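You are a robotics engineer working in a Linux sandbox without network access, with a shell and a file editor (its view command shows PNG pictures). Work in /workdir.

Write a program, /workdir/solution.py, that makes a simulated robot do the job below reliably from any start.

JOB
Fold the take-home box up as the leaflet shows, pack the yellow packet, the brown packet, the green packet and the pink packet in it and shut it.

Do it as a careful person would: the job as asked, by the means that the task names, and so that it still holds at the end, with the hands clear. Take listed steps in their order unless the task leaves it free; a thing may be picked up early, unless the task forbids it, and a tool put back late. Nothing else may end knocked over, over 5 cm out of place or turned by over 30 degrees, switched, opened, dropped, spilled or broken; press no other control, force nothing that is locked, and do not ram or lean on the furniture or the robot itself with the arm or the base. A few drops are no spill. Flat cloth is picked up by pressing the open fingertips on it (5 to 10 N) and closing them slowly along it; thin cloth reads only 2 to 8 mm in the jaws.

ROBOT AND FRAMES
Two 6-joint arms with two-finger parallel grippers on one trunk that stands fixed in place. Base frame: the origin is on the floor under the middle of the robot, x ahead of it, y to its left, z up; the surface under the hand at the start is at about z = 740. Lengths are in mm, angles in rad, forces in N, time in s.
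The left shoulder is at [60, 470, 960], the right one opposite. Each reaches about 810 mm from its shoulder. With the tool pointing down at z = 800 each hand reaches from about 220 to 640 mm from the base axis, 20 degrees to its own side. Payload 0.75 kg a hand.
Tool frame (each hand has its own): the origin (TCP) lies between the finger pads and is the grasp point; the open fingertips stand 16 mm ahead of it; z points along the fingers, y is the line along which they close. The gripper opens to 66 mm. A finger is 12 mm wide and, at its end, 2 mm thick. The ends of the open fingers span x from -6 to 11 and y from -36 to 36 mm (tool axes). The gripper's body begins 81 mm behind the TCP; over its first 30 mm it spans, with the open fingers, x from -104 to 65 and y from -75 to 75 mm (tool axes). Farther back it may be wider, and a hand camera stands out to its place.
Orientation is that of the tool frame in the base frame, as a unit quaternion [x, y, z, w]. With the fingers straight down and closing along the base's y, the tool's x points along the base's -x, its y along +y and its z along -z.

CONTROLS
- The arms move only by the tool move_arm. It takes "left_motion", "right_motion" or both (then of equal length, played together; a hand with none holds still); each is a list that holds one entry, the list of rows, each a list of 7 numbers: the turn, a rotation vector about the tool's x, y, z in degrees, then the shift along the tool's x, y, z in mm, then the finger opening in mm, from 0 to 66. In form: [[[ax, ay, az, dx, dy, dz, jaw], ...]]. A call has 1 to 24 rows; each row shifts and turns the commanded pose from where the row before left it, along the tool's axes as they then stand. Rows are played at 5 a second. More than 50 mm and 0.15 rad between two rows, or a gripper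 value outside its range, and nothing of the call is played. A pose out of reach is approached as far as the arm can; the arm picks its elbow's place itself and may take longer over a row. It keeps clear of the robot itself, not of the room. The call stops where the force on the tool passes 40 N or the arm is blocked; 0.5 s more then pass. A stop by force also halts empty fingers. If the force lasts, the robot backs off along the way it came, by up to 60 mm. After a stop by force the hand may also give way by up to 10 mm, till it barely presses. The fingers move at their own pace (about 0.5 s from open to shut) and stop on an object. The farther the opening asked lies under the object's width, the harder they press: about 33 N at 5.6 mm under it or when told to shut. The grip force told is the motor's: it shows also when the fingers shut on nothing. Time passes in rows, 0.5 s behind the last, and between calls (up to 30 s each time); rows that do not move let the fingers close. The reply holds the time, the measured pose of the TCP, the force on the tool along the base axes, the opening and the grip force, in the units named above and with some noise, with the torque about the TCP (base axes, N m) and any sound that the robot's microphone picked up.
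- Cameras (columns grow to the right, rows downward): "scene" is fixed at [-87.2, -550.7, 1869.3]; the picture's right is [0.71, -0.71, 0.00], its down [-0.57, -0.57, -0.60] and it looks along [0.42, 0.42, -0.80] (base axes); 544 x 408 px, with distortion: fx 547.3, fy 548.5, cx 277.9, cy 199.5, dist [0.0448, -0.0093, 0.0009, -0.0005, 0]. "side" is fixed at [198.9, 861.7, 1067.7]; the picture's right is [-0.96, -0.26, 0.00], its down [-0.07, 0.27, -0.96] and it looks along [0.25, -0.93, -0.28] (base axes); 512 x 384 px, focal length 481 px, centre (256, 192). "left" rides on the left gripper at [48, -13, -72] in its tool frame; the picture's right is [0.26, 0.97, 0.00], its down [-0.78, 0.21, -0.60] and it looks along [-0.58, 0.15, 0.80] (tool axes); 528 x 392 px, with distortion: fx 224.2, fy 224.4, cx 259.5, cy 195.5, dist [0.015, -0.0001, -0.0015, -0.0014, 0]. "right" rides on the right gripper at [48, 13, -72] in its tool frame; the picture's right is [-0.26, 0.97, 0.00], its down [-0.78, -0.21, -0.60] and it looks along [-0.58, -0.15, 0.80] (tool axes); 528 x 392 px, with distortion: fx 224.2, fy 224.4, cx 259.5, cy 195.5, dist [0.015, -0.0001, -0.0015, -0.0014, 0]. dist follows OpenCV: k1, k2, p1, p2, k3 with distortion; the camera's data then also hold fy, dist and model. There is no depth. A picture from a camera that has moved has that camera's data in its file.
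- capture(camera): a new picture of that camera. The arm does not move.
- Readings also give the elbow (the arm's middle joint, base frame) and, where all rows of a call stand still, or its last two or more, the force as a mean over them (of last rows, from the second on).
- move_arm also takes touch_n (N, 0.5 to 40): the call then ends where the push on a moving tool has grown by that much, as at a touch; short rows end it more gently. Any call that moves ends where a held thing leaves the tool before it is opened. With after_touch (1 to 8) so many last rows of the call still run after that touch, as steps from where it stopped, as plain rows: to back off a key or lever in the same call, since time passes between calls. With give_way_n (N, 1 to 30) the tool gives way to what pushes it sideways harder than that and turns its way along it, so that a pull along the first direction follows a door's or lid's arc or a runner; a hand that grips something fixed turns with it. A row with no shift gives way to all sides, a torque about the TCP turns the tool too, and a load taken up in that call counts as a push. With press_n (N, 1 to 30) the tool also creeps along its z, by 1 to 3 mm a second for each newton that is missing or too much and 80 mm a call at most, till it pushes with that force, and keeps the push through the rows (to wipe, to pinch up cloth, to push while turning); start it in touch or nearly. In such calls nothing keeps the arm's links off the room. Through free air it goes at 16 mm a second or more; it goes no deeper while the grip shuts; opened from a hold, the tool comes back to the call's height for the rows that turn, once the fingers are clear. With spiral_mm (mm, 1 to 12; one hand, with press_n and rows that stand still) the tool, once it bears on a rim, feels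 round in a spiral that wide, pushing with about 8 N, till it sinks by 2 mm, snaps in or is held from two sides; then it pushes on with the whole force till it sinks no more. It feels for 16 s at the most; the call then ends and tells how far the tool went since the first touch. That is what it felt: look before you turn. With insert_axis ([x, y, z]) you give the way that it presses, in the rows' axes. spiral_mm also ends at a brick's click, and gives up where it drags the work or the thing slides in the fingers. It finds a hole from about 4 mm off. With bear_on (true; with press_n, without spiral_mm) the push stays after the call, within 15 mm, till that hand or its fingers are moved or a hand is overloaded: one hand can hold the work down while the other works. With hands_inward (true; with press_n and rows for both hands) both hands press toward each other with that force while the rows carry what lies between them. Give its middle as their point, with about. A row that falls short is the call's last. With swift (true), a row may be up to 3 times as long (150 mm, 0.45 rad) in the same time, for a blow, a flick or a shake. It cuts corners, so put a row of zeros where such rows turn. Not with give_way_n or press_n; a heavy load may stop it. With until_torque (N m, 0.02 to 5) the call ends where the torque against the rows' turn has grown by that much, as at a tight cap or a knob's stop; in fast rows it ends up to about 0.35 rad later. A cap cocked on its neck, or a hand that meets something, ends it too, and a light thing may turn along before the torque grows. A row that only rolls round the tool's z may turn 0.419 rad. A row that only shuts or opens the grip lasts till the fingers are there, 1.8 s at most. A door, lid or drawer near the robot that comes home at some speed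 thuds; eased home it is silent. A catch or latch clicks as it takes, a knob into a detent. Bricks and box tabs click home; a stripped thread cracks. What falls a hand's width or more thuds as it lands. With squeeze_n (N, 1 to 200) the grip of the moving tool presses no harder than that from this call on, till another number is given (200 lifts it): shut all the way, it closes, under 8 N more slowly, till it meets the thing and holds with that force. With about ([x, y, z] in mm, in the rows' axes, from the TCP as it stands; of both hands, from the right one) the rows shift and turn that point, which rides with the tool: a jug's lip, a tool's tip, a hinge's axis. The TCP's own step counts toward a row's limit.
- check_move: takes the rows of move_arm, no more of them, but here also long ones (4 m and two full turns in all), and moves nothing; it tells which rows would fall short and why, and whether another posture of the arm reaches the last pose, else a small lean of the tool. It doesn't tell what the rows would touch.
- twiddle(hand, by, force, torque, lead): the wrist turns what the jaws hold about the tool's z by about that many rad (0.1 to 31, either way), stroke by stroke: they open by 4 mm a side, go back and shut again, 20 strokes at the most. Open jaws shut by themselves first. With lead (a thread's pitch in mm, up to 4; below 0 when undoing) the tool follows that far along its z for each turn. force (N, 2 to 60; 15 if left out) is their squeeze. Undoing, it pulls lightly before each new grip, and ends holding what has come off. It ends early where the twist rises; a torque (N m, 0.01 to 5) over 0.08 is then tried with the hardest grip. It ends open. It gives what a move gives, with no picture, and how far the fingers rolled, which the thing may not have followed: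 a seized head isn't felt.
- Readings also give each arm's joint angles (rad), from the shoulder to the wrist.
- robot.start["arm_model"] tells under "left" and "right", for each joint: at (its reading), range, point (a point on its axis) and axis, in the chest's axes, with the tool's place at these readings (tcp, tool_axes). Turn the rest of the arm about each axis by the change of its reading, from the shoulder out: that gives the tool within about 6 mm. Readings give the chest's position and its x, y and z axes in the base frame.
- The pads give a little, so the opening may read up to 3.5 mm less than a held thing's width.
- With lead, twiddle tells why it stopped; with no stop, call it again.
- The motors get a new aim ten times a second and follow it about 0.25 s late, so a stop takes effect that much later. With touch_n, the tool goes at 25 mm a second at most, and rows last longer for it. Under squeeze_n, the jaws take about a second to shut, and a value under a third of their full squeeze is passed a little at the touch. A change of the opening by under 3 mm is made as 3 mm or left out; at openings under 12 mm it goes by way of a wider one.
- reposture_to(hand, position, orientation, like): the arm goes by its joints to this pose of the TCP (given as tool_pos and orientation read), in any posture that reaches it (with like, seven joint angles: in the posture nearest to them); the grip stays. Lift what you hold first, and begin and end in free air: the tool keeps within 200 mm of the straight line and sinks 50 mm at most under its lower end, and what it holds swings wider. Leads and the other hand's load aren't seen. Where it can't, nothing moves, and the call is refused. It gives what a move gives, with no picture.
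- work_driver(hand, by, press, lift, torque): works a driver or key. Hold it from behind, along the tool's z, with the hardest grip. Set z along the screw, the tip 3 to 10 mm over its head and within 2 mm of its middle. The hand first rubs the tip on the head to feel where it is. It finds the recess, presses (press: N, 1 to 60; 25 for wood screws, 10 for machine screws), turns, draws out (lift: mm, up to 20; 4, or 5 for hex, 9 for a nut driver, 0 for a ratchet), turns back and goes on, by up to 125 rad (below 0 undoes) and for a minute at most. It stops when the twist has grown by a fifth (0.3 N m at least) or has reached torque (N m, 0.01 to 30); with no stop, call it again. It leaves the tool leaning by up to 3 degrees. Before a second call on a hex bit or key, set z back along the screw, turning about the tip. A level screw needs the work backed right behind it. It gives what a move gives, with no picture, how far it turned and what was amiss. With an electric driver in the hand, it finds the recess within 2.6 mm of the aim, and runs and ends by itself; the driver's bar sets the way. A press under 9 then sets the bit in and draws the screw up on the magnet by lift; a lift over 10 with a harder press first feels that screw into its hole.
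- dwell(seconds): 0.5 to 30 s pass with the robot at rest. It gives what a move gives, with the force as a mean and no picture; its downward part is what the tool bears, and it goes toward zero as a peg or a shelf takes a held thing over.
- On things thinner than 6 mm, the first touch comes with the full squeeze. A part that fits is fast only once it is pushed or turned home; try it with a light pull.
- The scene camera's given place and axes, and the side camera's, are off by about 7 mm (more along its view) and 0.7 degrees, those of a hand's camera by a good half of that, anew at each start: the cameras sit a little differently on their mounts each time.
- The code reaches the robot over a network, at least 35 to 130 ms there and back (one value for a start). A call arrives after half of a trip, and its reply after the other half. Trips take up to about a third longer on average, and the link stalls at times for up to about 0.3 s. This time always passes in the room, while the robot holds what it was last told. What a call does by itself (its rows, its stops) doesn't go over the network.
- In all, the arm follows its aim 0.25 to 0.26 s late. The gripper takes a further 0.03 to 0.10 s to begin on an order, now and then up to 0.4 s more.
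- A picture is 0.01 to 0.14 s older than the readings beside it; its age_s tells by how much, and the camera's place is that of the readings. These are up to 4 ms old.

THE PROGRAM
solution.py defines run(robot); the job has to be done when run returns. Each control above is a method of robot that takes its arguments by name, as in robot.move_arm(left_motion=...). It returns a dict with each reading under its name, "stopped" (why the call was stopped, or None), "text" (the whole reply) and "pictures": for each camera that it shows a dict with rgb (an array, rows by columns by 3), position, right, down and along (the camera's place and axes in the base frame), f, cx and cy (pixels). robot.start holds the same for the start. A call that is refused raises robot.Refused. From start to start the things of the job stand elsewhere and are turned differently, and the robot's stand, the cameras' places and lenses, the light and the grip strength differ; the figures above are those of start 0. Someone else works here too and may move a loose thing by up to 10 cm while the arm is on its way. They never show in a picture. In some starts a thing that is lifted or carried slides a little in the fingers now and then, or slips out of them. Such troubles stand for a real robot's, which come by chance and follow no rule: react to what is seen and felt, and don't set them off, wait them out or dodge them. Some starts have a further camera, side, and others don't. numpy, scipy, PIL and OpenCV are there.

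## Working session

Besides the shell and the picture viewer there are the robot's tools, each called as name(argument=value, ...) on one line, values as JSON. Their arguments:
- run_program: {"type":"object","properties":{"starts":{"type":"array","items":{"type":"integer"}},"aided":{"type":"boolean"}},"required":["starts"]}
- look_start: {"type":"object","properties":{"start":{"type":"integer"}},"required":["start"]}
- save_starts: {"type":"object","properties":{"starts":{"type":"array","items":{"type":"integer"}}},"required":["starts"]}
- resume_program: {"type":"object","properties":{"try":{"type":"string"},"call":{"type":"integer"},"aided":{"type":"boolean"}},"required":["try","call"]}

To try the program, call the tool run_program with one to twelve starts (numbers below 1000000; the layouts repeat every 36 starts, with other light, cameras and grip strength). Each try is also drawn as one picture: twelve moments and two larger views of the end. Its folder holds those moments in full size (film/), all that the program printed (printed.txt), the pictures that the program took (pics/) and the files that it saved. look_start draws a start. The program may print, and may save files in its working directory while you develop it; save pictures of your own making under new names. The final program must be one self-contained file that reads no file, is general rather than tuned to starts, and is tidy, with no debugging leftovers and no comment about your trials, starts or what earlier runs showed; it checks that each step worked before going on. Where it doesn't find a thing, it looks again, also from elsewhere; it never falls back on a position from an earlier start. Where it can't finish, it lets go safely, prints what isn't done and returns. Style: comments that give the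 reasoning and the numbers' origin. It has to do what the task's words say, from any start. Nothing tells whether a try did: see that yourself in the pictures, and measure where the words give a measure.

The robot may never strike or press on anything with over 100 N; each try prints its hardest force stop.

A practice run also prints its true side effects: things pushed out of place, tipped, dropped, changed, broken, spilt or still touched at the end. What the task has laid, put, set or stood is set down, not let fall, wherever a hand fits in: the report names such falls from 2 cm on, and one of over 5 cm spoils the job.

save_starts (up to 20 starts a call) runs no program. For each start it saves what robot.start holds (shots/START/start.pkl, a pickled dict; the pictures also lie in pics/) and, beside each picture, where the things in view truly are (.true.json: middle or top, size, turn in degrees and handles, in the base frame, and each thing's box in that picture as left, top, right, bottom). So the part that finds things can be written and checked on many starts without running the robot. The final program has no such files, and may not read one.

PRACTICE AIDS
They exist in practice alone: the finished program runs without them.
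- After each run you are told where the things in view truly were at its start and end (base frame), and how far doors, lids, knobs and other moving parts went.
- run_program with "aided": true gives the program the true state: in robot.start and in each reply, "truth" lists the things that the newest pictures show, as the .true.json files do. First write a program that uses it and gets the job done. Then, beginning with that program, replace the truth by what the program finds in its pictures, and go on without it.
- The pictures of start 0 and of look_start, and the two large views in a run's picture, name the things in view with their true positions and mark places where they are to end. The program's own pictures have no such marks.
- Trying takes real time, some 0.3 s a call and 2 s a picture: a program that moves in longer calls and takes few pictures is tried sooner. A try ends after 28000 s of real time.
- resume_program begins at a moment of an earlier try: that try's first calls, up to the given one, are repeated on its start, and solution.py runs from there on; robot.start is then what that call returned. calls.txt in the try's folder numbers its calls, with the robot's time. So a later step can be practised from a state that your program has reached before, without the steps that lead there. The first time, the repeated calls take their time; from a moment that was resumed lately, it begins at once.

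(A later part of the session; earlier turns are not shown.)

```bash
cd /workdir; cat src/8_plan.py src/9a_table.py
```

```text
# ---------------------------------------------------------------------------- planning grasps

GRASP_OPENING = 54.0
GRASP_HEIGHT = 9.0                  # under the packet's middle: from its shoulders it would pop out
# The hand behind the fingers, from the robot's description and its pictures: for the finger
# rail, the camera and the bulky camera mount, the middle and half sizes in the tool's axes,
# counted from the fingertips.
HAND_BLOCKS = np.array([[(0, 0, -110), (24, 75, 14)], [(48, 0, -92), (17, 29, 18)],
                        [(-64, 0, -138), (44, 23, 23)]])
HAND_CORNERS = (HAND_BLOCKS[:, None, 0] + HAND_BLOCKS[:, None, 1] * np.array(
    [(x, y, z) for x in (-1, 1) for y in (-1, 1) for z in (-1, 1)])).reshape(-1, 3)


def hand_gap(aim, points):
    """About how far the hand stays from the nearest of the points (in the room)."""
    local = (points - aim.tip) @ aim.axes
    x, out, up = local[:, 0], abs(local[:, 1]) - aim.jaw / 2, -local[:, 2]
    fingers = np.max([-up, up - 97, -6 - 0.4 * up - x, x - 5 - 0.25 * up, -out, out - 1.5 - 0.42 * up], axis=0)
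    blocks = (abs(local[:, None] - HAND_BLOCKS[:, 0]) - HAND_BLOCKS[:, 1]).max(-1)
    table = (HAND_CORNERS @ aim.axes.T + aim.tip)[:, 2].min() - TABLE
    return min(fingers.min(initial=table), blocks.min(initial=table))


def packet_surface(pose):
    return Place(*pose).world([(x, y, z) for x in range(-68, 69, 8) for y, z in
                               ((-15, 10), (-14, 20), (-7, 24), (7, 24), (14, 20), (15, 10))])


def box_rims(box):
    turns, shifts = box.frames()
    points = np.einsum('mij,mj->mi', turns[MARK_PANEL], MARK_AT) + shifts[MARK_PANEL]
    return points[points[:, 2] > TABLE + 8]


# How a packet is taken: the hand's lean along it, the jaws' skew to it and their tilt about it
# (shutting turns the packet square), and how far from its middle, towards the hand.
Grasp = namedtuple('Grasp', 'lean skew tilt offset')
GRASPS = sorted((Grasp(*each) for each in itertools.product(
    (10, 20, 30, 38, 45), (0, -12, 12, -24, 24, -34, 34), (0, -14, 14), (0, 24))),
    key=lambda g: g.lean / 4 + abs(g.skew) + 2 * abs(g.tilt) + 1.5 * g.offset)


def grasp_aim(pose, end, grasp, jaw, floor=0.0):
    """The aim (in the room) at a packet, with the hand leaning to the one or the other end."""
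    place = Place(*pose[:2], pose[2] + end)
    return Aim(place.world(vec(grasp.offset, 0, floor + GRASP_HEIGHT)),
               place.axes @ turn(U, grasp.tilt) @ leaning(grasp.lean, grasp.skew), jaw)


def descent_gap(aim, obstacles):
    near = obstacles[np.linalg.norm(obstacles - aim.tip, axis=1) < 280]
    return min(hand_gap(aim._replace(tip=aim.tip + UP * h), near) for h in (0, 15, 40, 80))


def roll(arm, aim):
    """About how far the wrist is turned from the middle of its range."""
    return wrap(heading(aim.axes[:, 1]) - 90 - heading(aim.tip - arm.pivot[0]))


def can_reach(arm, aim):
    """Whether the arm gets to the aim with some play left in its joints."""
    wrist = aim.tip - 216 * aim.axes[:, 2]
    if norm((wrist - arm.pivot[0])[:2]) > 600:      # beyond this the shoulder is at its stop
        return False
    joints, miss = arm.posture(aim)
    return miss < 1 and joints[4] > 0.12 and abs(joints[5]) < 2.95


def ways_to_take(arm, pose, obstacles, plain=False):
    """For each lean the plainest grasp that leaves room for the fingers; roomy ones come first."""
    best = {}
    for grasp, end in itertools.product(GRASPS, (0, 180)):
        have = best.get(grasp.lean, (-1.0,))[0]
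        if have >= 8 or plain and (grasp.offset or grasp.tilt or abs(grasp.skew) > 24 or grasp.lean > 38):
            continue
        aim = grasp_aim(pose, end, grasp, GRASP_OPENING + abs(grasp.skew) / 3)
        gap = min(descent_gap(aim, obstacles), 8)
        if (gap >= 8 or gap > have + 2) and can_reach(arm, aim):
            best[grasp.lean] = gap, grasp, aim
    return [way[1:] for way in sorted(best.values(), key=lambda way: (-(way[0] // 4), GRASPS.index(way[1])))]


def way_to_put(arm, grasp, take, pose, obstacles, floor=0.0):
    """The aim at which a packet that was taken so is set down with the least turning, or None."""
    aims = [grasp_aim(pose, end, grasp._replace(skew=0, tilt=0), 37.0, floor) for end in (0, 180)]
    for aim in sorted(aims, key=lambda aim: abs(roll(arm, aim) - roll(arm, take))):
        # In the box a finger may brush a wall, which gives way.
        if descent_gap(aim, obstacles) > (-4 if floor else 1) and can_reach(arm, aim):
            return aim
    return None


class Plan:
    """The free room on the table, as a map of distances from what is in the way."""
    CELL = 4.0
    CORNER = vec(150, -520)

    def __init__(self, shapes):
        free = np.ones((200, 200), np.uint8)
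        for shape in shapes:
            cells = (np.asarray(shape)[:, :2] - self.CORNER) / self.CELL
            cv2.fillConvexPoly(free, cv2.convexHull(np.int32(np.round(cells))), 0)
        self.distance = np.minimum(cv2.distanceTransform(free, cv2.DIST_L2, 5), 999) * self.CELL

    def room(self, poses, half=58.0):
        """For packets at these poses, the gap between so much of their length and anything else."""
        poses = np.atleast_2d(poses)
        yaw = np.radians(poses[:, 2])
        spine = poses[:, None, :2] + np.linspace(-half, half, 7)[:, None] * np.c_[np.cos(yaw), np.sin(yaw)][:, None]
        return sample(self.distance, (spine - self.CORNER) / self.CELL).min(1) - 17


def rectangle(place, u0, u1, v0, v1):
    return place.world([(u, v, 0) for u in (u0, u1) for v in (v0, v1)])


def work_space(*poses):
    """What has to be free of packets: the blank's way through these poses, and room for the
    hands at the last one."""
    way = [Box(*(a + (b - a) * t)).outlines() for a, b in zip(poses, poses[1:]) for t in np.linspace(0, 1, 6)]
    swept = [np.vstack(pair) for a, b in zip(way, way[1:]) for pair in zip(a, b)]
    return swept + [rectangle(Place(*poses[-1]), *room)
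                    for room in ((-158, 158, -135, 340), (-90, 110, -165, 0), (-25, 25, -200, 0))]


BLANK_MIDDLE, BLANK_SPAN = vec(0, 68, 0), 150.0     # its centre of area, and its mean reach from it


def ways_to_drag(start, goal, edge):
    """Spots by which to drag the blank, best first, each with the pose in which that leaves it.

    Pulled at an arm r from its middle while that goes a way d, it turns by r x d / span ** 2.
    Where no spot gives enough of a turn it makes a detour: rather to the robot than to the
    leaflet, but not off the table's near edge."""
    first, halfway = Place(*start), Place(*(start + goal) / 2)
    way = Place(*goal).world(BLANK_MIDDLE) - first.world(BLANK_MIDDLE)
    ways = []
    for spot in itertools.product(range(-60, 61, 10), range(-47, 254, 10), [0]):
        arm = halfway.axes @ (spot - BLANK_MIDDLE)
        lack = np.radians(goal[2] - start[2]) * BLANK_SPAN ** 2 - np.cross(arm, way)[2]
        detour = np.cross(UP, arm) * lack / (arm @ arm)
        end = Place(*(goal + detour))
        room = min(first.world(spot)[0], end.world(spot)[0], end.world(BLANK_MIDDLE)[0] - 25) - edge
        # Pulled from ahead of its middle it trails truly; pushed from behind it would swerve.
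        cost = norm(detour) + 2 * max(detour[0], 0) + 0.1 * norm(arm - 50 * unit(way)) + 10 * max(25 - room, 0)
        ways.append((cost, vec(*spot), end.pose))
    return [way[1:] for way in sorted(ways, key=lambda way: way[0])]


def parking_places(shapes, others, table, leaflet, source, shoulder):
    """Poses in which a packet lies on the table and out of the way, the handiest first."""
    near, end = table
    fixed = Plan(shapes + [rectangle(ROOM, 0, near + 2, -600, 600), rectangle(ROOM, 0, 1000, -600, end + 2),
                           rectangle(Place(*leaflet), -10, 400, -LEAFLET_HALF - 10, LEAFLET_HALF + 10)])
    packets = Plan([packet_points(pose) for pose in others])
    their_fingers = Plan([rectangle(Place(*pose), -14, 14, -30, 30) for pose in others])
    poses = np.array(list(itertools.product(range(220, 700, 10), range(-430, 100, 8), range(0, 180, 15))), float)
    # Each gap should be roomy, and has to be above nothing.
    gaps = np.array([fixed.room(poses), packets.room(poses) - 3, packets.room(poses, 12) - 15,
                     their_fingers.room(poses)])
    # The hand reaches farther where it can lean back along the packet.
    out = poses[:, :2] - shoulder[:2]
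    spare = 560 + 115 * np.cos(np.radians(heading(out.T) - poses[:, 2])) ** 2 - np.linalg.norm(out, axis=1)
    cost = (np.maximum(12 - gaps, 0).sum(0) + 0.1 * np.maximum(40 - spare, 0)
            + 0.01 * np.linalg.norm(poses[:, :2] - source[:2], axis=1))
    good = np.flatnonzero((gaps > 0).all(0) & (spare > 0))
    return poses[good[np.argsort(cost[good])]]


# --------------------------------------------------------------------------- getting ready

# Where the middle of the box's base is to lie. For the near side it is farther off, or the left
# hand would meet the robot's body. Both wrists reach all four ears only at the second place. For
# the lid the box is pulled to the right, so that the right hand can hold the lid down.
SIDE_PLACE, TRAY_PLACE, LID_PLACE = vec(402, 0, 0), vec(378, 0, 0), vec(388, -74, 0)
HUB = vec(490, -230)                # open table between the packets, the leaflet and the box


class Bench(Rig):
    """The rig with what it knows of the table, and the handling of the packets."""

    def __init__(self, robot):
        super().__init__(robot)
        self.table = self.leaflet = None
        self.packets = {}           # the poses of those that lie on the table
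        self.packed = {}            # and of those in the box, in its frame
        self.carrying = self.grasp = None       # the colour in the right hand, and how it is held

    def stand_by(self, *arms):
        """Take hands up and aside, from where their cameras still watch the work."""
        aims = {self.left: viewing(leaning(35, 100), 380, 190, 380),
                self.right: viewing(leaning(30, -95), 420, -190, 330)}
        for arm in arms:
            self.rise(arm, 110)
        away = {arm: aims[arm] for arm in arms if norm(ROOM.world(aims[arm].tip) - arm.aim.tip) > 15}
        if away:
            self.fly(away, ROOM)

    def watch(self, arm, lean, v, distance, name=None):
        """Look at the box, with one hand over a point of its middle line; and from other
        places too, as long as the named crease stays in doubt."""
        towards = 90 if arm is self.left else -90
        for less, farther, higher in ((0, 0, 0), (15, 25, 50), (0, -35, 25)):
            aim = viewing(leaning(lean - less, towards), 0, v + farther * np.sign(towards), distance + higher)
            self.rise(arm, min(aim.tip[2], 75))
            self.fly({arm: aim})
            self.look()
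            if name not in self.doubts:
                return

    def find_blank(self):
        """Search the table for the flat blank, from one place after another."""
        for y in (200, 50, 350, -80):
            self.fly({self.left: viewing(across(0, 0), 420, y, 400),
                      self.right: viewing(leaning(20, -90), 470, -300, 370)}, ROOM)
            views = self.capture('scene', 'left', 'right')
            for view in views[:2]:
                box = Box(430, y - 70, 0)
                search_place(box, view, 198, 48)
                self.cameras.places = [box.pose.copy()]
                if self.cameras.add(box, copy.copy(view), 2):
                    self.cameras.sightings.clear()
                    self.box = box
                    return views
        raise GiveUp("the flat box wasn't found")

    def calibrate(self, pairs, slack, views=()):
        """Sight the blank from pairs of aims (left, right), and solve for the calibration."""
        views = list(views)
        for left, right in pairs:
            aims = {arm: aim for arm, aim in ((self.left, left), (self.right, right)) if aim}
            self.fly(aims, ROOM)
            views += self.capture(*(arm.name for arm in aims))
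        views += self.capture('scene')
        fitted = [view.camera for view in views if self.cameras.add(self.box, view, slack)]
        for arm in (self.left, self.right):
            if fitted.count(arm.name) < 2:
                raise Trouble(f"the {arm.name} hand's camera didn't see the flat box well")
            if arm.name not in self.cameras.corners:
                self.cameras.find_fingertips([view for view in views if view.camera == arm.name])
        self.box.pose = self.cameras.solve()
        for view in views:
            self.cameras.locate(view)
        return views

    def survey(self):
        """Find the blank, calibrate on it, and find the table's edges, the leaflet and the packets."""
        views = self.find_blank()
        x, y = min(self.box.pose[0], 450), self.box.pose[1]
        views = self.calibrate(
            [(viewing(leaning(30, 100), x, y + 90, 310), viewing(across(0, 5), 430, min(y - 200, -150), 360)),
             (viewing(across(-15, 12), x, y + 140, 290), viewing(leaning(35, -100), x, y - 70, 310)),
             (viewing(leaning(10, 70), x, y + 200, 300), viewing(across(18, 12), x, y - 80, 290))], 11, views)
        self.table = find_table(views, self.box)
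        self.leaflet = find_leaflet(views, self.box)
        self.spot_packets(views)

    def spot_packets(self, views):
        """Note the packets that are seen anew, or clearly seen to have been moved."""
        for colour in COLOURS:
            if colour not in self.packed and colour != self.carrying:
                known = self.packets.get(colour)
                pose, share = find_packet(colour, views, known)
                if share > 0.4 if known is None else share > 0.6 and apart(pose, known) > 20:
                    self.packets[colour] = pose

    def look(self):
        super().look()
        self.spot_packets(self.views)

    def fitting(self, place, edge):
        """The place nearest to this one at which the near flap can be prised up: a fingertip that
        comes down just beyond the table's edge would catch on the table instead of the card."""
        xs = sorted(place[0] + np.arange(-4, 31, 2), key=lambda x: abs(x - place[0] - 0.1))
        return vec(next(x for x in xs if not -19 < self.table[0] - (x - edge) < 10), place[1], 0)

    def obstacles(self, colour=None):
        others = [packet_surface(pose) for c, pose in self.packets.items() if c != colour]
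        return np.vstack([leaflet_points(self.leaflet, range(0, 300, 15), 30), box_rims(self.box), *others])

    def travel(self, goal):
        """Take the right hand to an aim in the room, by way of the hub if things stand between."""
        arm, obstacles = self.right, self.obstacles(self.carrying)
        tall = obstacles[obstacles[:, 2] > min(arm.aim.tip[2], goal.tip[2]) - 18]

        def gap(aim):
            swept = np.linalg.norm((tall - aim.tip)[:, :2], axis=1).min() - 70 if self.carrying else 99
            return min(hand_gap(aim, obstacles), swept)

        def lead(path, **options):
            # A turning hand tilts the packet, whose low end has to keep its height all the same.
            dips = [max(aim.tip[2] - self.load(*aim[:2])[:, 2].min() - GRASP_HEIGHT - 1, 0) if self.carrying else 0 for aim in path]
            self.play({arm: [aim._replace(tip=aim.tip + UP * dip) for aim, dip in zip(path, dips)]}, **options)

        path = arm.swing(goal)
        if min(map(gap, path)) < min(15, gap(arm.aim) - 2, gap(goal) - 2):
            hub = vec(*HUB, max(arm.aim.tip[2], goal.tip[2]))
            lead(arm.line(arm.aim, arm.aim._replace(tip=hub), 40), still=0)
            lead(arm.swing(goal._replace(tip=hub)), still=0)
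            path = arm.line(arm.aim, goal, 40)
        lead(path, learn=True)

    def load(self, tip, axes, slip=NONE):
        """The carried packet's corners, after it has slid along, up and pitched in the fingers."""
        level = axes @ leaning(self.grasp.lean, 0).T
        return (PACKET @ turn(V, slip[2]).T + vec(slip[0] - self.grasp.offset, 0, slip[1] + PACKET_MIDDLE - GRASP_HEIGHT)) @ level.T + tip

    def seek_packet(self, colour):
        """Look for a packet all over the table."""
        self.packets.pop(colour, None)
        self.stand_by(self.left, self.right)
        for aim in (None, viewing(leaning(20, -90), 450, -300, 370), viewing(across(0, 15), 560, -150, 370),
                    viewing(leaning(30, -130), 540, -20, 340), viewing(across(0, 0), 330, -200, 370)):
            if aim:
                self.fly({self.right: aim}, ROOM)
            self.spot_packets(self.capture('right', 'left', 'scene'))
            if colour in self.packets:
                return
        raise GiveUp(f"the {colour} packet wasn't found")

    def pick(self, colour, choose):
        """Pick a packet up. choose(pose) plans that: it gives the grasp and the aims for taking
        and for putting, or None. Returns the aim for putting, if there was such a plan."""
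        arm = self.right
        # The packet is looked at from nearer and nearer, since it may be moved meanwhile.
        backs = [70, 0]
        for _ in range(7):
            plan = choose(self.packets[colour])
            if not plan:
                return None
            self.grasp, take, put = plan
            if not backs:
                break
            self.rise(arm, 63 if norm((take.tip - arm.aim.tip)[:2]) < 60 else 110)
            self.travel(take._replace(tip=take.tip + UP * 50 - take.axes[:, 2] * backs[0], jaw=OPEN))
            pose, share = find_packet(colour, self.capture('right'), self.packets[colour])
            off = apart(pose, self.packets[colour])
            if share < (0.2 if off < 15 else 0.4):
                self.seek_packet(colour)
                backs = [70, 0]
            else:
                self.packets[colour] = pose
                backs = backs[1:] if off < 15 else [70, 0]
        else:
            raise Trouble(f"the {colour} packet doesn't keep still")
        self.travel(take._replace(tip=take.tip + UP * 30))
        self.play({arm: arm.line(arm.aim, take, 12)})
        # 5 N hold the 16 g packet safely and stay under what dents or cracks food.
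        self.grip(arm, 0, still=5, squeeze_n=5)
        self.carrying = colour
        self.check_grip()
        return put._replace(jaw=0.0)

    def bring(self, put):
        """Carry the packet to above an aim: over other packets and, once it stands, the tray."""
        height = 74 if self.box['front wall'] > 5 else 48
        self.rise(self.right, height)
        self.check_grip()
        self.travel(put._replace(tip=vec(*put.tip[:2], TABLE + height)))
        self.check_grip()

    def set_down(self, put):
        """Lower the packet, allowing for how far it has slid along between the fingers."""
        arm, colour = self.right, self.carrying
        view, = self.capture('right')
        slip, share = fit_outline(lambda x: self.load(*arm.pose(), x), NONE, vec(4, 3, 6),
                                  [Outline(view, packet_votes(view, colour))])
        self.slip = slip, share
        along = put.axes @ leaning(self.grasp.lean, 0)[0]
        lowest = put._replace(tip=put.tip + UP - along * slip[0] * (share[0] > 0.5))
        self.play({arm: arm.line(arm.aim, lowest._replace(tip=lowest.tip + UP * 30), 20)}, learn=True)
        self.play({arm: arm.line(arm.aim, lowest, 8)})
        self.check_grip()
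        self.let_go()
        self.packets[colour] = vec(*(put.tip - along * self.grasp.offset)[:2], heading(along))

    def check_grip(self):
        if self.right.width < 22:
            raise Trouble(f'the {self.carrying} packet is not in the hand')

    def let_go(self):
        """Open just enough to free the packet, as its neighbours may lie close, and lift the hand."""
        arm = self.right
        self.grip(arm, arm.width + 7, still=3, squeeze_n=200)
        self.carrying = None
        self.rise(arm, 80)

    def park(self, colour, shapes, needed):
        """Move a packet to a place from which it can be packed, outside the given shapes; as long
        as needed(pose) says so, since someone else may move it first."""
        others = [pose for c, pose in self.packets.items() if c != colour]
        places = parking_places(shapes, others, self.table, self.leaflet, self.packets[colour],
                                self.right.pivot[0])

        def choose(pose):
            obstacles = self.obstacles(colour)
            takes = ways_to_take(self.right, pose, obstacles) if needed(pose) else []
            for place, (grasp, take) in itertools.product(places[:120:3], takes):
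                put = way_to_put(self.right, grasp, take, place, obstacles)
                if put:
                    return grasp, take, put
            return None

        self.stand_by(self.left)
        put = self.pick(colour, choose)
        if put:
            self.bring(put)
            self.set_down(put)
        elif needed(self.packets[colour]):
            raise Trouble(f'no way to move the {colour} packet aside')

    def drag(self, goal):
        """Slide the blank under the fingertips: they grip card (0.55) better than it grips the
        table (0.45), though they creep on it by a tenth of the way."""
        arm, force, axes = self.left, 15.0, leaning(28, 105)
        self.stand_by(self.right)
        self.watch(arm, 30, 60, 240)
        start, rims = self.box.pose, box_rims(self.box)
        for spot, end in ways_to_drag(start, goal, self.table[0]):
            first, last = (Aim(Place(*pose).world(spot), axes, 0) for pose in (start, end))
            if descent_gap(first, rims) > 8 and can_reach(arm, first) and can_reach(arm, last):
                break
        else:
            raise GiveUp('the box lies out of reach')
        self.hold(arm, *spot[:2], self.box.axes.T @ axes, force)
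        arm.holding = False
        way = 1.08 * (last.tip - first.tip)
        pulling = arm.aim._replace(push=0.45 * force * unit(way) - UP * force)
        self.box.pose = end
        self.play({arm: [pulling] + arm.line(pulling, pulling._replace(tip=pulling.tip + way), 8)}, still=2)
        self.watch(arm, 30, 60, 240)

    def fine_calibration(self):
        """Sight the blank once more from close by, with the wrists turned as in the work."""
        x, y = self.box.pose[:2]
        self.cameras.places.append(self.box.pose.copy())
        self.rise(self.right, 110)
        self.calibrate([(viewing(across(-12, 15), x, y + 230, 210), viewing(leaning(35, -90), x, y - 20, 200)),
                        (viewing(leaning(5, 45), x, y + 170, 220), viewing(across(12, 10), x, y - 70, 200)),
                        (viewing(leaning(30, 90), x, y + 80, 200), viewing(leaning(5, -40), x, y - 140, 230))], 2)
```

```bash
cd /workdir; cat src/9c_lid.py; cat dev/hook.py
```

```text
# ----------------------------------------------------------------------- the lid and the packing

BACK = PANELS['back wall'].crease
WALL, LID = PANELS['back wall'].length, PANELS['lid'].length
RIM = WALL + CARD                     # the height of the shut box
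PACKING_U = (57, 19, -19, -57)        # four 30 mm packets side by side, with room for the fingertips


def lid_front(swing):
    """With back wall and lid swung by this much in all (the wall goes first): the middle of the
    lid's front crease, the way along the lid to it, and the way that it moves."""
    along, ahead = arc(V, UP, swing)
    return BACK + arc(V, UP, min(swing, 90))[0] * WALL + along * LID, along, ahead


def behind_lid(swing, lap=35):
    """The left hand's shut fingers behind the lid, reaching `lap` mm past its front crease."""
    (front, _, ahead), axes = lid_front(swing), leaning(42, 90)
    along, normal = arc(V, UP, max(62, swing))
    tip = front - ahead * MID - along * lap - normal * TIP_HALF * abs(axes[:, 0] @ normal)
    return Aim(tip, axes, 0, ahead * (1.4 if swing < 90 else 2))


def astride(gape, flap, lean, force=0.0):
    """The right hand over the lid's front crease, one finger on the lid and one on the flap."""
    front, _, down = lid_front(180 - gape)
    along, inward = arc(V, UP, 180 - gape + flap)
    low, closing = front + along * 22 - inward * MID, arc(V, UP, lean)[0]
    jaw = (front - down * MID - low) @ down / (closing @ down)
    return Aim(low + closing * jaw / 2, across(lean), jaw, inward * force + down * 1.5)


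class Packer(Folder):
    def __init__(self, robot):
        super().__init__(robot)
        self.shut = False           # None after an attempt, until it has been looked at

    def swing(self):
        return self.box['back wall'] + self.box['lid']

    def raise_lid(self):
        """Lift lid and back wall by the flap until a finger fits behind, then push them upright."""
        left, right = self.left, self.right
        self.rise(left, 110)
        if self.hold(right, 0, 0, leaning(35, -90), 14):
            self.watch(left, 30, 240, 240)
        swing, flap = self.swing(), self.box['flap']
        self.expect('back wall', 19 if swing < 12 else 40, 0, 70)
        self.expect('lid', 1 if swing < 12 else 5, -8, 30)
        self.expect('flap', flap, 30, 100)
        if swing < 12:
            def at(angle):
                along, ahead = arc(V, UP, angle)
                lean = min(angle + flap - 88, 8)    # more would be out of the wrist's reach
                return Aim(BACK + along * (WALL + LID) + arc(V, UP, 90 + lean)[0] * 20, across(lean),
                           push=ahead * 1.3 * (angle > swing))

            start = at(swing)
            self.fly({left: start._replace(tip=start.tip - start.axes[:, 2] * 60, jaw=44)})
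            self.go(left, start, step=20, learn=True)
            self.grip(left, 0)
            self.go(left, *[at(angle) for angle in np.linspace(swing, 62, 12)[1:]])
            self.wait(1.5)
            self.go(left, *[at(angle) for angle in (51, 40, 30)], still=0)
            self.grip(left, 40)
            self.go(left, at(30).tip - at(30).axes[:, 2] * 45, still=0)
        else:
            self.get_behind_lid(swing)
            self.go(left, *[behind_lid(angle) for angle in np.arange(swing + 2, 111, 6)], behind_lid(110))
            self.wait(2)
            self.go(left, *[behind_lid(angle)._replace(push=NONE) for angle in (95, 80, 70, 60, 50, 42)], still=0)
            self.go(left, behind_lid(42).tip + V * 60, behind_lid(42).tip + V * 75 + UP * 110, still=0)
        self.watch(left, 35, 220, 340)

    def get_behind_lid(self, swing):
        aim = behind_lid(swing)._replace(push=NONE)
        self.fly({self.left: aim._replace(tip=vec(0, aim.tip[1] + 75, max(aim.tip[2] + 70, self.tip(self.left)[2] - 40)))})
        self.go(self.left, aim.tip + V * 55 + UP * 5, aim.tip + V * 10 - UP * 6, step=30, learn=True)

    def pack(self, colour):
        """Lay a packet in the next free slot, and see that it lies there."""
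        self.stand_by(self.left)
        if self.right.holding:
            self.watch(self.right, 25, 0, 240)
        if colour not in self.packets:
            self.seek_packet(colour)
        slot = vec(*self.box.world(vec(PACKING_U[COLOURS.index(colour)], 5, 0))[:2], self.box.pose[2] + 90)

        def choose(pose):
            obstacles = self.obstacles(colour)
            for grasp, take in ways_to_take(self.right, pose, obstacles, plain=True):
                put = way_to_put(self.right, grasp, take, slot, obstacles, CARD)
                if put:
                    return grasp, take, put
            return None

        put = self.pick(colour, choose)
        if not put:         # too far off or too awkward to go straight in
            self.park(colour, [rectangle(self.box, -125, 125, -115, 300)], lambda pose: True)
            return
        inside = Aim(self.box.local(put.tip), self.box.axes.T @ put.axes)
        for _ in range(3):  # the box may be moved while the packet is on its way
            self.bring(put)
            self.look()
            put, before = self.to_room(inside, put), put
            if norm(put.tip - before.tip) + 60 * norm(put.axes - before.axes) < 10:
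                break
        self.set_down(put)
        self.count_packed()

    def in_tray(self):
        """The packets that the right hand's latest view shows inside the tray, in the box's frame."""
        views, seen = [view for view in self.views if view.camera == 'right'], {}
        for colour in COLOURS:
            pose, share = find_packet(colour, views, self.box.pose, CARD)
            if share > 0.4 and (abs(self.box.local(packet_points(pose))[:, :2]) < [95, 90]).all():
                seen[colour] = vec(*self.box.local(vec(*pose[:2], TABLE))[:2], pose[2] - self.box.pose[2])
        return seen

    def count_packed(self):
        self.watch(self.right, 25, 0, 240)
        self.packed = self.in_tray()
        self.packets = {colour: pose for colour, pose in self.packets.items() if colour not in self.packed}

    def shut_lid(self):
        """The left hand swings the lid over; the right one tucks the flap in behind the front
        wall and presses the lid home. One hand always keeps the light box from sliding away."""
        left, right = self.left, self.right
        swing, flap = self.swing(), self.box['flap']
        grip = vec(91.5, -40, 35)
        self.shut = None
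        self.rise(right, 95)
        self.fly({right: Aim(grip + UP * 60, leaning(42, -90), 24)})
        self.go(right, grip, step=20, learn=True)
        self.grip(right, 0)
        self.go(right, Aim(grip, push=-UP * 10))
        right.holding = True
        self.expect('back wall', 88, 30, 100)
        self.expect('lid', 67, 0, 100)
        self.get_behind_lid(swing)
        # Towards the end the fingers slide back on the lid, to leave its front to the other hand.
        self.go(left, *[behind_lid(angle, np.interp(angle, [120, 125, 144], [35, 48, 78]))
                        for angle in np.r_[np.arange(swing + 8, 121, 10), 125, 131, 138, 144] if angle > swing])
        right.holding = False
        self.go(right, Aim(grip, jaw=14))
        self.go(right, grip + vec(0, -20, 22), grip + vec(0, -90, 45), still=0)
        self.go(left, behind_lid(150, 84), behind_lid(155, 88))
        self.watch(right, 45, -60, 230)
        if self.box['lid'] < 50:
            raise Trouble("the lid didn't fold over")
        flap = self.box['flap']
        start = astride(24, flap, 12)
        self.fly({right: start._replace(tip=start.tip - start.axes[:, 2] * 50 - V * 20, push=NONE)})
        self.go(right, start.tip - start.axes[:, 2] * 15, learn=True)
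        self.go(right, start, astride(20, flap, 15), step=8)
        # The left fingertips go down behind the back wall as a stop.
        self.go(left, self.box.local(left.aim.tip) + vec(0, 20, 25), Aim(vec(0, 110, 80), leaning(14, 90), 40), still=0)
        self.go(left, vec(0, 99, 12), step=20, learn=True)
        self.go(left, vec(0, 95, 1), Aim(vec(0, 95, 0), push=-UP * 20), step=5)
        left.holding = True
        self.expect('back wall', 88, 30, 100)
        self.expect('lid', 92, 0, 105)
        self.play({right: self.path(right, *[astride(20 - 3 * t, flap + (100 - flap) * t, 15 + 18 * t, 7.5 * t)
                                            for t in np.arange(1, 7) / 6]),
                   left: self.braced(left, -V * 6, 6)}, still=2)
        for gape in (15, 13, 11, 9):
            self.go(right, astride(gape, 100, 35, 7.5))
        # The flap would spring out again if the lid rose at all. So the hand rolls off the flap
        # about the finger that is on the lid, and that finger presses the lid home.
        end = astride(9, 100, 35)
        v, z = (end.tip + finger(end.axes, V, end.jaw))[1:]

        def on_lid(height, lean, force):
            return Aim(vec(0, v, height) - finger(across(lean), V, end.jaw), across(lean), end.jaw, -UP * force)

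        self.play({right: self.path(right, *[on_lid(z - (35 - lean) / 6, lean, 2) for lean in (30, 25, 19, 13, 7, 1)]),
                   left: self.braced(left, NONE, 3)}, still=0)
        self.go(right, on_lid(RIM, -10, 2), on_lid(RIM - 5, -10, 7), step=6)     # till the flap is on the base
        self.wait(3)        # for the creases to set
        self.rise(right, 100)

    def inspect_lid(self):
        """A shut lid's edges lie on the tray's, which show in any case. So it is the packets
        that tell whether it is open."""
        self.stand_by(self.left)
        self.expect('back wall', 88, 80, 95)
        self.expect('lid', 92, 65, 100)
        self.watch(self.right, 25, 0, 240)
        if len(self.in_tray()) > 1:
            self.expect('back wall', 53, 30, 75)
            self.expect('lid', 50, 0, 70)
            self.expect('flap', 50, 15, 80)
            self.stand_by(self.right)
            self.watch(self.left, 35, 220, 340, 'lid')
        self.shut = self.swing() > 175


# ------------------------------------------------------------------------------------- the job

class Job(Packer):
    def __init__(self, robot):
        super().__init__(robot)
        self.tries = Counter()
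        self.finely_calibrated = False

    def lies_at(self, goal, edge, slack=1):
        """Whether the box is near enough to a place, with a flap that reaches to `edge` fit to prise."""
        catch = edge and -14 < self.table[0] - (self.box.pose[0] - edge) < 5
        return (abs(self.box.pose - goal) < vec(9, 14, 5) * slack).all() and not catch

    def next_step(self):
        """The first thing that the latest look shows to be undone: its name and how to do it."""
        box = self.box
        if self.table is None:
            return 'find the things', self.survey
        if not self.locked:
            first = box['near side'] < 45
            goal = self.fitting(SIDE_PLACE, 135) if first else TRAY_PLACE
            shapes = work_space(box.pose, goal, TRAY_PLACE)

            # Once the folding has begun, only a real upset is set right.
            def in_the_way(pose):
                return Plan(shapes).room(pose)[0] < -15 * self.finely_calibrated

            for colour in sorted(self.packets, key=lambda c: self.packets[c][1]):
                if in_the_way(self.packets[colour]):
                    return f'move the {colour} packet aside', lambda: self.park(colour, shapes, in_the_way)
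            begun = box['near side' if first else 'far side'] > 10
            if not self.lies_at(goal, 135 * (first and not begun), 1 + begun):
                return 'slide the box into reach', lambda: self.drag(goal)
            if not self.finely_calibrated:
                return 'calibrate the arms', self.get_set
            if box['front wall'] < 5:
                for name in ('near side', 'far side'):
                    if not FLAPS[name].low <= box[name] <= FLAPS[name].high and box[name.replace('side', 'back ear')] < 60:
                        return f'fold the {name} up', lambda: self.raise_flap(name)
                for name in ('far back ear', 'near back ear', 'far front ear', 'near front ear'):
                    if box[name] < 76:
                        return f'fold the {name} in', lambda: self.fold_ear(name)
            return 'fold the front wall', self.fold_front
        if self.swing() < 5:
            for name in ('far wing', 'near wing', 'flap'):
                if not FLAPS[name].low <= box[name] <= FLAPS[name].high:
                    goal = self.fitting(LID_PLACE, 121)
                    if not self.lies_at(goal, 121 * (box['near wing'] < 10)):
                        return 'slide the tray into reach', lambda: self.shift(goal)
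                    return f'fold the {name} up', lambda: self.raise_flap(name)
        if self.swing() < 32:
            return 'raise the lid', self.raise_lid
        for colour in COLOURS:
            if colour not in self.packed:
                return f'pack the {colour} packet', lambda: self.pack(colour)
        if self.shut is None:
            return 'see whether the lid is shut', self.inspect_lid
        if not self.shut:
            return 'shut the lid', self.shut_lid
        return None

    def get_set(self):
        self.fine_calibration()
        self.finely_calibrated = True

    def withdraw(self):
        """Let go of everything, setting a packet down first, and take the hands out of the way."""
        for _ in range(3):
            try:
                if self.carrying and self.right.width > 22:
                    arm = self.right
                    self.play({arm: arm.line(arm.aim, arm.aim._replace(tip=vec(*arm.aim.tip[:2], TABLE + 15)), 10)})
                    self.let_go()
                self.carrying = None
                # A hand that pins the box goes last, so that the other one doesn't drag it along.
                worker, holder = sorted((self.left, self.right), key=lambda arm: arm.holding)
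                if holder.holding:
                    self.play({holder: [holder.aim._replace(push=-UP * 10)]})
                for arm in (worker, holder):
                    arm.holding = False
                    slack = arm.aim._replace(push=NONE, jaw=max(arm.jaw, arm.width + 10 * (arm.width > 1)))
                    self.play({arm: [slack]}, still=2, squeeze_n=200)
                    if arm.aim.tip[2] < TABLE + 200:
                        self.play({arm: arm.line(slack, slack._replace(tip=slack.tip - slack.axes[:, 2] * 50), 25)})
                        self.rise(arm, 110)
                self.stand_by(self.left, self.right)
                return
            except Trouble as trouble:
                print('While withdrawing:', trouble)

    def work(self):
        while step := self.next_step():
            name, action = step
            self.tries[name] += 1
            if self.tries[name] > 8:
                raise GiveUp(f'could not {name}')
            try:
                action()
            except Trouble as trouble:
                print(f'Trouble when trying to {name}: {trouble}')
                self.withdraw()
                if self.table:
                    self.look()


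def run(robot):
    job = Job(robot)
    try:
        job.work()
        print('The box is folded, packed and shut.')
    except (GiveUp, Trouble, robot.Refused) as reason:
        print(f'Not done: {reason}.')
    job.withdraw()


# ================================================================== DEV HOOK (never shipped)
import pickle, glob, time, os, traceback
from scipy.spatial import cKDTree
np.set_printoptions(suppress=True, linewidth=220, precision=1)
exec(open('/workdir/dev/geo.py').read())
CFG = dict(OVERRIDE=False, STOP=None, RUN=None, MOVES=True)
exec(CFGTEXT)
TRUE = {'left side':'near side','right side':'far side','left front ear':'near front ear','right front ear':'far front ear','left back ear':'near back ear','right back ear':'far back ear','front wall':'front wall','wall top':'wall top','inner wall':'inner wall','back wall':'back wall','lid':'lid','left lid wing':'near wing','right lid wing':'far wing','lid flap':'flap'}
def short(n): return ''.join(w[0] for w in n.split()) + ('g' if 'wing' in n else 'l' if n == 'flap' else '')
_LOG = open('log.txt', 'w')
def log(*a): print(*a, file=_LOG, flush=True)
def fmt(v, d=0): return '[' + ' '.join(f'{x:.{d}f}' for x in np.ravel(v)) + ']'
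class Spy:
    def __init__(s, robot):
        s.r = robot; s.n = 0; s.start = robot.start; s.Refused = robot.Refused; s.t = robot.start.get('clock', 0)
        s.parts = {}; s.fresh = {}; s.packets = []; s.job = None; s.last = None; s.tbox = None
    def take(s, r):
        s.t = r.get('clock', s.t); s.last = r
        for x in r.get('truth') or []:
            n = x['name'].replace('take-home box', '').strip()
            if n in TRUE: s.parts[TRUE[n]] = x; s.fresh[TRUE[n]] = s.n
            if n == '': s.tbox = x
            if n == 'packet':
                s.packets = [p for p in s.packets if p[0] >= s.n - 3 and norm(np.subtract(p[1]['centre'], x['centre'])) > 6] + [(s.n, x)]
        m = [l[:200] for l in r.get('text', '').split('\n') if any(w in l for w in ('sound', 'click', 'thud', 'heard', 'reach', 'stopped in')) and not l.startswith('clock')]
        if m or r.get('stopped'): log('     !!', s.n, r.get('stopped'), m[:2])
        return r
    def truebox(s, age=3):
        if not s.tbox: return None
        P = {k: v for k, v in s.parts.items() if s.fresh[k] >= s.n - age}
        ys = [heading(np.subtract(P['far ' + k]['pivot'], P['near ' + k]['pivot'])) for k in ('side', 'wing') if 'far ' + k in P and 'near ' + k in P]
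        b = Box(*s.tbox['centre'][:2], np.mean(ys) if ys else s.tbox['yaw'])
        for k, v in s.parts.items(): b[k] = v['now']
        if 'lid' in P and 'back wall' not in P:
            x = b.local(np.array(P['lid']['pivot'])); b['back wall'] = heading([x[1] - 86.5, x[2] - 1.5]); P['back wall'] = 0
        b.fresh = list(P); b.tilt = s.tbox['tilt']
        return b
    def line(s, age=0):
        b = s.truebox(age)
        if b is None: return ''
        return 'T%s%s ' % (fmt(b.pose), '/%d' % b.tilt if b.tilt else '') + ' '.join(f'{short(k)}={b[k]:.0f}' for k in NAMES if k in b.fresh and abs(b[k]) >= 1)
    def __getattr__(s, name):
        f = getattr(s.r, name)
        def call(**kw):
            s.n += 1
            r = s.take(f(**kw))
            if name == 'capture': r['pictures'][kw['camera']]['call'] = s.n
            return r
        return call
def held(job):
    P = [p[1] for p in SPY.packets if p[0] == SPY.n]
    if not getattr(job, 'carrying', None) or not P: return ''
    tip, axes = job.right.pose(); t = min(P, key=lambda p: norm(p['centre'] - tip))
    h = Place(0, 0, heading(axes[:, 1]) - 90).axes
    return 'P%s/%d/%d' % (fmt(h.T @ (t['centre'] - tip)), t['tilt'], wrap(t['yaw'] - heading(axes[:, 1]) - 90, 180))
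_note = Rig.note
def note(self, reply):
    _note(self, reply)
    if CFG['MOVES'] and self.box is not None:
        import sys
        f = sys._getframe(1); names = []
        while f and len(names) < 1:
            if f.f_code.co_name not in ('play', 'go', 'fly', 'wait', 'rise', 'note', 'play_', 'send', 'grip', 'slide', 'lead', '<lambda>'): names.append(f'{f.f_code.co_name}:{f.f_lineno}')
            f = f.f_back
        s = self.robot
        log(f'   {s.n:3d} {s.t:4.0f} {names[0]:20s}', *[f"{a.name[0].upper()}{fmt(self.tip(a))}d{fmt(self.box.axes.T @ (a.pose()[0] - a.aim.tip))}F{fmt(self.box.axes.T @ reply[a.name + '_force'])}w{a.width:.0f}" for a in (self.left, self.right) if self.tip(a)[2] < 200], s.line(), held(self))
Rig.note = note
FREE = []
_learn = Arm.learn
def learn(self):
    FREE.append(dict(n=SPY.n, t=SPY.t, arm=self.name, wanted=self.wanted.copy(), joints=self.joints.copy(), sense=self.sense.copy(), lag=self.lag.copy(), friction=self.friction(self.wanted), command=self.command, tip=self.aim.tip, push=self.aim.push, err=self.pose()[0] - self.aim.tip))
    pickle.dump(FREE, open('free.pkl', 'wb'))
    _learn(self)
Arm.learn = learn
_play = Rig.play
def play_(self, paths, **kw):
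    g = (99,)
    for i in range(max(len(p) for p in paths.values())):
        H = [handpts(a, *(paths[a][min(i, len(paths[a]) - 1)][:3] if a in paths else (*a.pose(), a.width))) for a in (self.left, self.right)] if i % 2 == 0 else None
        if H and np.linalg.norm(H[0]['rail'][0] - H[1]['rail'][0]) < 300: g = min(g, gap(*H) + (i,))
    if g[0] < 10: log('     GAP', self.robot.n + 1, g)
    for a, p in paths.items():
        miss = a.solve(p[-1], a.posture(p[-1])[0])[1]
        if miss > 2: log('     MISS', self.robot.n + 1, a.name, round(miss), fmt(p[-1].tip))
    return _play(self, paths, **kw)
Rig.play = play_
_cview = Cameras.view
def cview(self, camera, picture):
    v = _cview(self, camera, picture); v.call = picture.get('call', 0); return v
Cameras.view = cview
def vrec(v): return dict(camera=v.camera, call=v.call, position=v.position, axes=v.axes, white=v.white, told=v.told)
_look = Rig.look
def look_(self, *a, **kw):
    s = self.robot; prior, doubts = copy.deepcopy(self.box), dict(self.doubts); t0 = time.process_time(); err = None
    try: out = _look(self, *a, **kw)
    except Trouble as e: err = e
    b = s.truebox()
    msg = ' '.join(f'{short(k)}={self.box[k]:.0f}' + (('' if abs(self.box[k] - b[k]) < 2.5 else f'({b[k]:.0f})' + ('*' if abs(self.box[k] - b[k]) > 7 else '')) if b and k in b.fresh else '?' * bool(b)) for k in NAMES if abs(self.box[k]) >= 1 or b and abs(b[k]) >= 2)
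    log(f'  LOOK {s.n} q={getattr(self, "quality", 0):.2f} cpu{time.process_time() - t0:.1f}', fmt(self.box.pose, 1), 'err' + fmt(self.box.pose - b.pose, 1) if b else '', msg, err or '')
    pickle.dump(dict(prior=(prior.pose, prior.angles), doubts=doubts, views=[vrec(v) for v in self.views], got=(self.box.pose, self.box.angles), truth=b and (b.pose, b.angles, b.fresh),
                     hands=[(a.pose(), a.width) for a in (self.left, self.right)], packed=dict(getattr(self, 'packed', {})), packets=dict(getattr(self, 'packets', {}))), open(f'look_{s.n:03d}.pkl', 'wb'))
    if CFG['OVERRIDE'] and b:
        if err or norm((self.box.pose - b.pose)[:2]) > 12: self.box.pose = b.pose
        for k in b.fresh: self.box[k] = b[k] if abs(b[k]) > 1 else 0
        self.doubts = {}
    elif err: raise err
    else: return out
Rig.look = look_
def plain(x):
    if isinstance(x, (Arm, Cameras, Box, View)): return {'__c': type(x).__name__, **{k: plain(v) for k, v in x.__dict__.items() if k not in ('tone', 'clear', 'arms')}}
    if isinstance(x, tuple) and hasattr(x, '_fields'): return {'__t': type(x).__name__, 'v': [plain(v) for v in x]}
    if type(x) in (list, tuple): return type(x)(plain(v) for v in x)
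    if type(x) is dict: return {k: plain(v) for k, v in x.items()}
    return x
def unplain(x):
    if type(x) is dict and '__c' in x:
        o = object.__new__(globals()[x['__c']]); o.__dict__.update({k: unplain(v) for k, v in x.items() if k != '__c'}); return o
    if type(x) is dict and '__t' in x: return globals()[x['__t']](*[unplain(v) for v in x['v']])
    if type(x) in (list, tuple): return type(x)(unplain(v) for v in x)
    if type(x) is dict: return {k: unplain(v) for k, v in x.items()}
    return x
def save(job):
    s = job.robot
    pickle.dump(dict(job=plain({k: v for k, v in job.__dict__.items() if k not in ('robot', 'views')}), spy={k: v for k, v in s.__dict__.items() if k not in ('r', 'start', 'Refused', 'job', 'last')}, start0=s.start0), open(f'job_{s.n:03d}.pkl', 'wb'))
_next = Job.next_step
def next_(self):
    step = _next(self); s = self.robot
    log(f'STEP call {s.n} t{s.t:.0f}', step and step[0], '|', s.line(3))
    s.steps.append(step and step[0])
    save(self)
    if step and CFG['STOP'] and any(w in step[0] for w in CFG['STOP'].split('|')) and len(s.steps) > s.first: raise SystemExit
    if step and sum(x == step[0] for x in s.steps[s.first - 1:]) > CFG.get('MAX', 5): print('too many'); raise SystemExit
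    return step
Job.next_step = next_
_survey = Bench.survey
def survey_(self):
    _survey(self); s = self.robot; b = s.truebox(9)
    log('  SURVEY', fmt(self.box.pose, 1), b and fmt(self.box.pose - b.pose, 1), 'table', fmt(self.table), 'leaflet', fmt(self.leaflet), {k: fmt(v) for k, v in self.packets.items()}, 'sightings', len(self.cameras.sightings))
Bench.survey = survey_
_fp = find_packet
def find_packet(colour, views, *a, **kw):
    r = _fp(colour, views, *a, **kw); P = [p[1] for p in SPY.packets]
    t = min(P, key=lambda p: norm(np.subtract(p['centre'][:2], r[0][:2]))) if P else None
    pickle.dump(dict(views=[vrec(v) for v in views], a=a, kw=kw, got=r, truth=t), open(f'pk_{SPY.n:03d}_{colour}.pkl', 'wb'))
    log('  PACKET', SPY.n, colour, fmt(r[0]), '%.2f' % r[1], t and 'err%s z%.0f tilt%d' % (fmt([*(r[0][:2] - t['centre'][:2]), wrap(r[0][2] - t['yaw'], 180)]), t['centre'][2] - TABLE, t['tilt']))
    return r
_sd = Bench.let_go
def sd(self):
    log('  SLIP', SPY.n, *[fmt(x, 2) for x in getattr(self, 'slip', ())], self.grasp); _sd(self)
Bench.let_go = sd
_print = print
def print(*a, **kw):
    if 'file' not in kw: _print('>>', *a, file=_LOG, flush=True)
    _print(*a, **kw)
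_Job, _run = Job, run
def run(robot):
    global SPY, Job
    SPY = s = Spy(robot); s.steps = []; s.first = 1
    if CFG['RUN']:
        files = sorted(glob.glob(f"/workdir/runs/{CFG['RUN']}/job_{CFG['CALL']:03d}.pkl"))
        d = pickle.load(open(files[0], 'rb')); s.__dict__.update(d['spy']); s.start = d['start0']; s.first = len(s.steps); s.steps.pop()
        job = _Job(s); job.__dict__.update(unplain(d['job'])); job.cameras.arms = {'left': job.left, 'right': job.right}
        job.tries.clear()
        Job = lambda robot: job
        if CFG.get('PRE'): globals()['job'] = job
    else: s.start0 = {k: v for k, v in robot.start.items() if k not in ('pictures', 'truth')}
    try:
        if CFG.get('PRE'): exec(open('/workdir/dev/' + CFG['PRE'] + '.py').read(), globals())
        _run(s)
    except SystemExit: print('STOPPED by hook')
    except Exception: print(traceback.format_exc())
    print(f'calls {s.n} t{s.t:.0f} steps {len(s.steps)} last: {s.steps[-1]} |', s.line(10**6))
```

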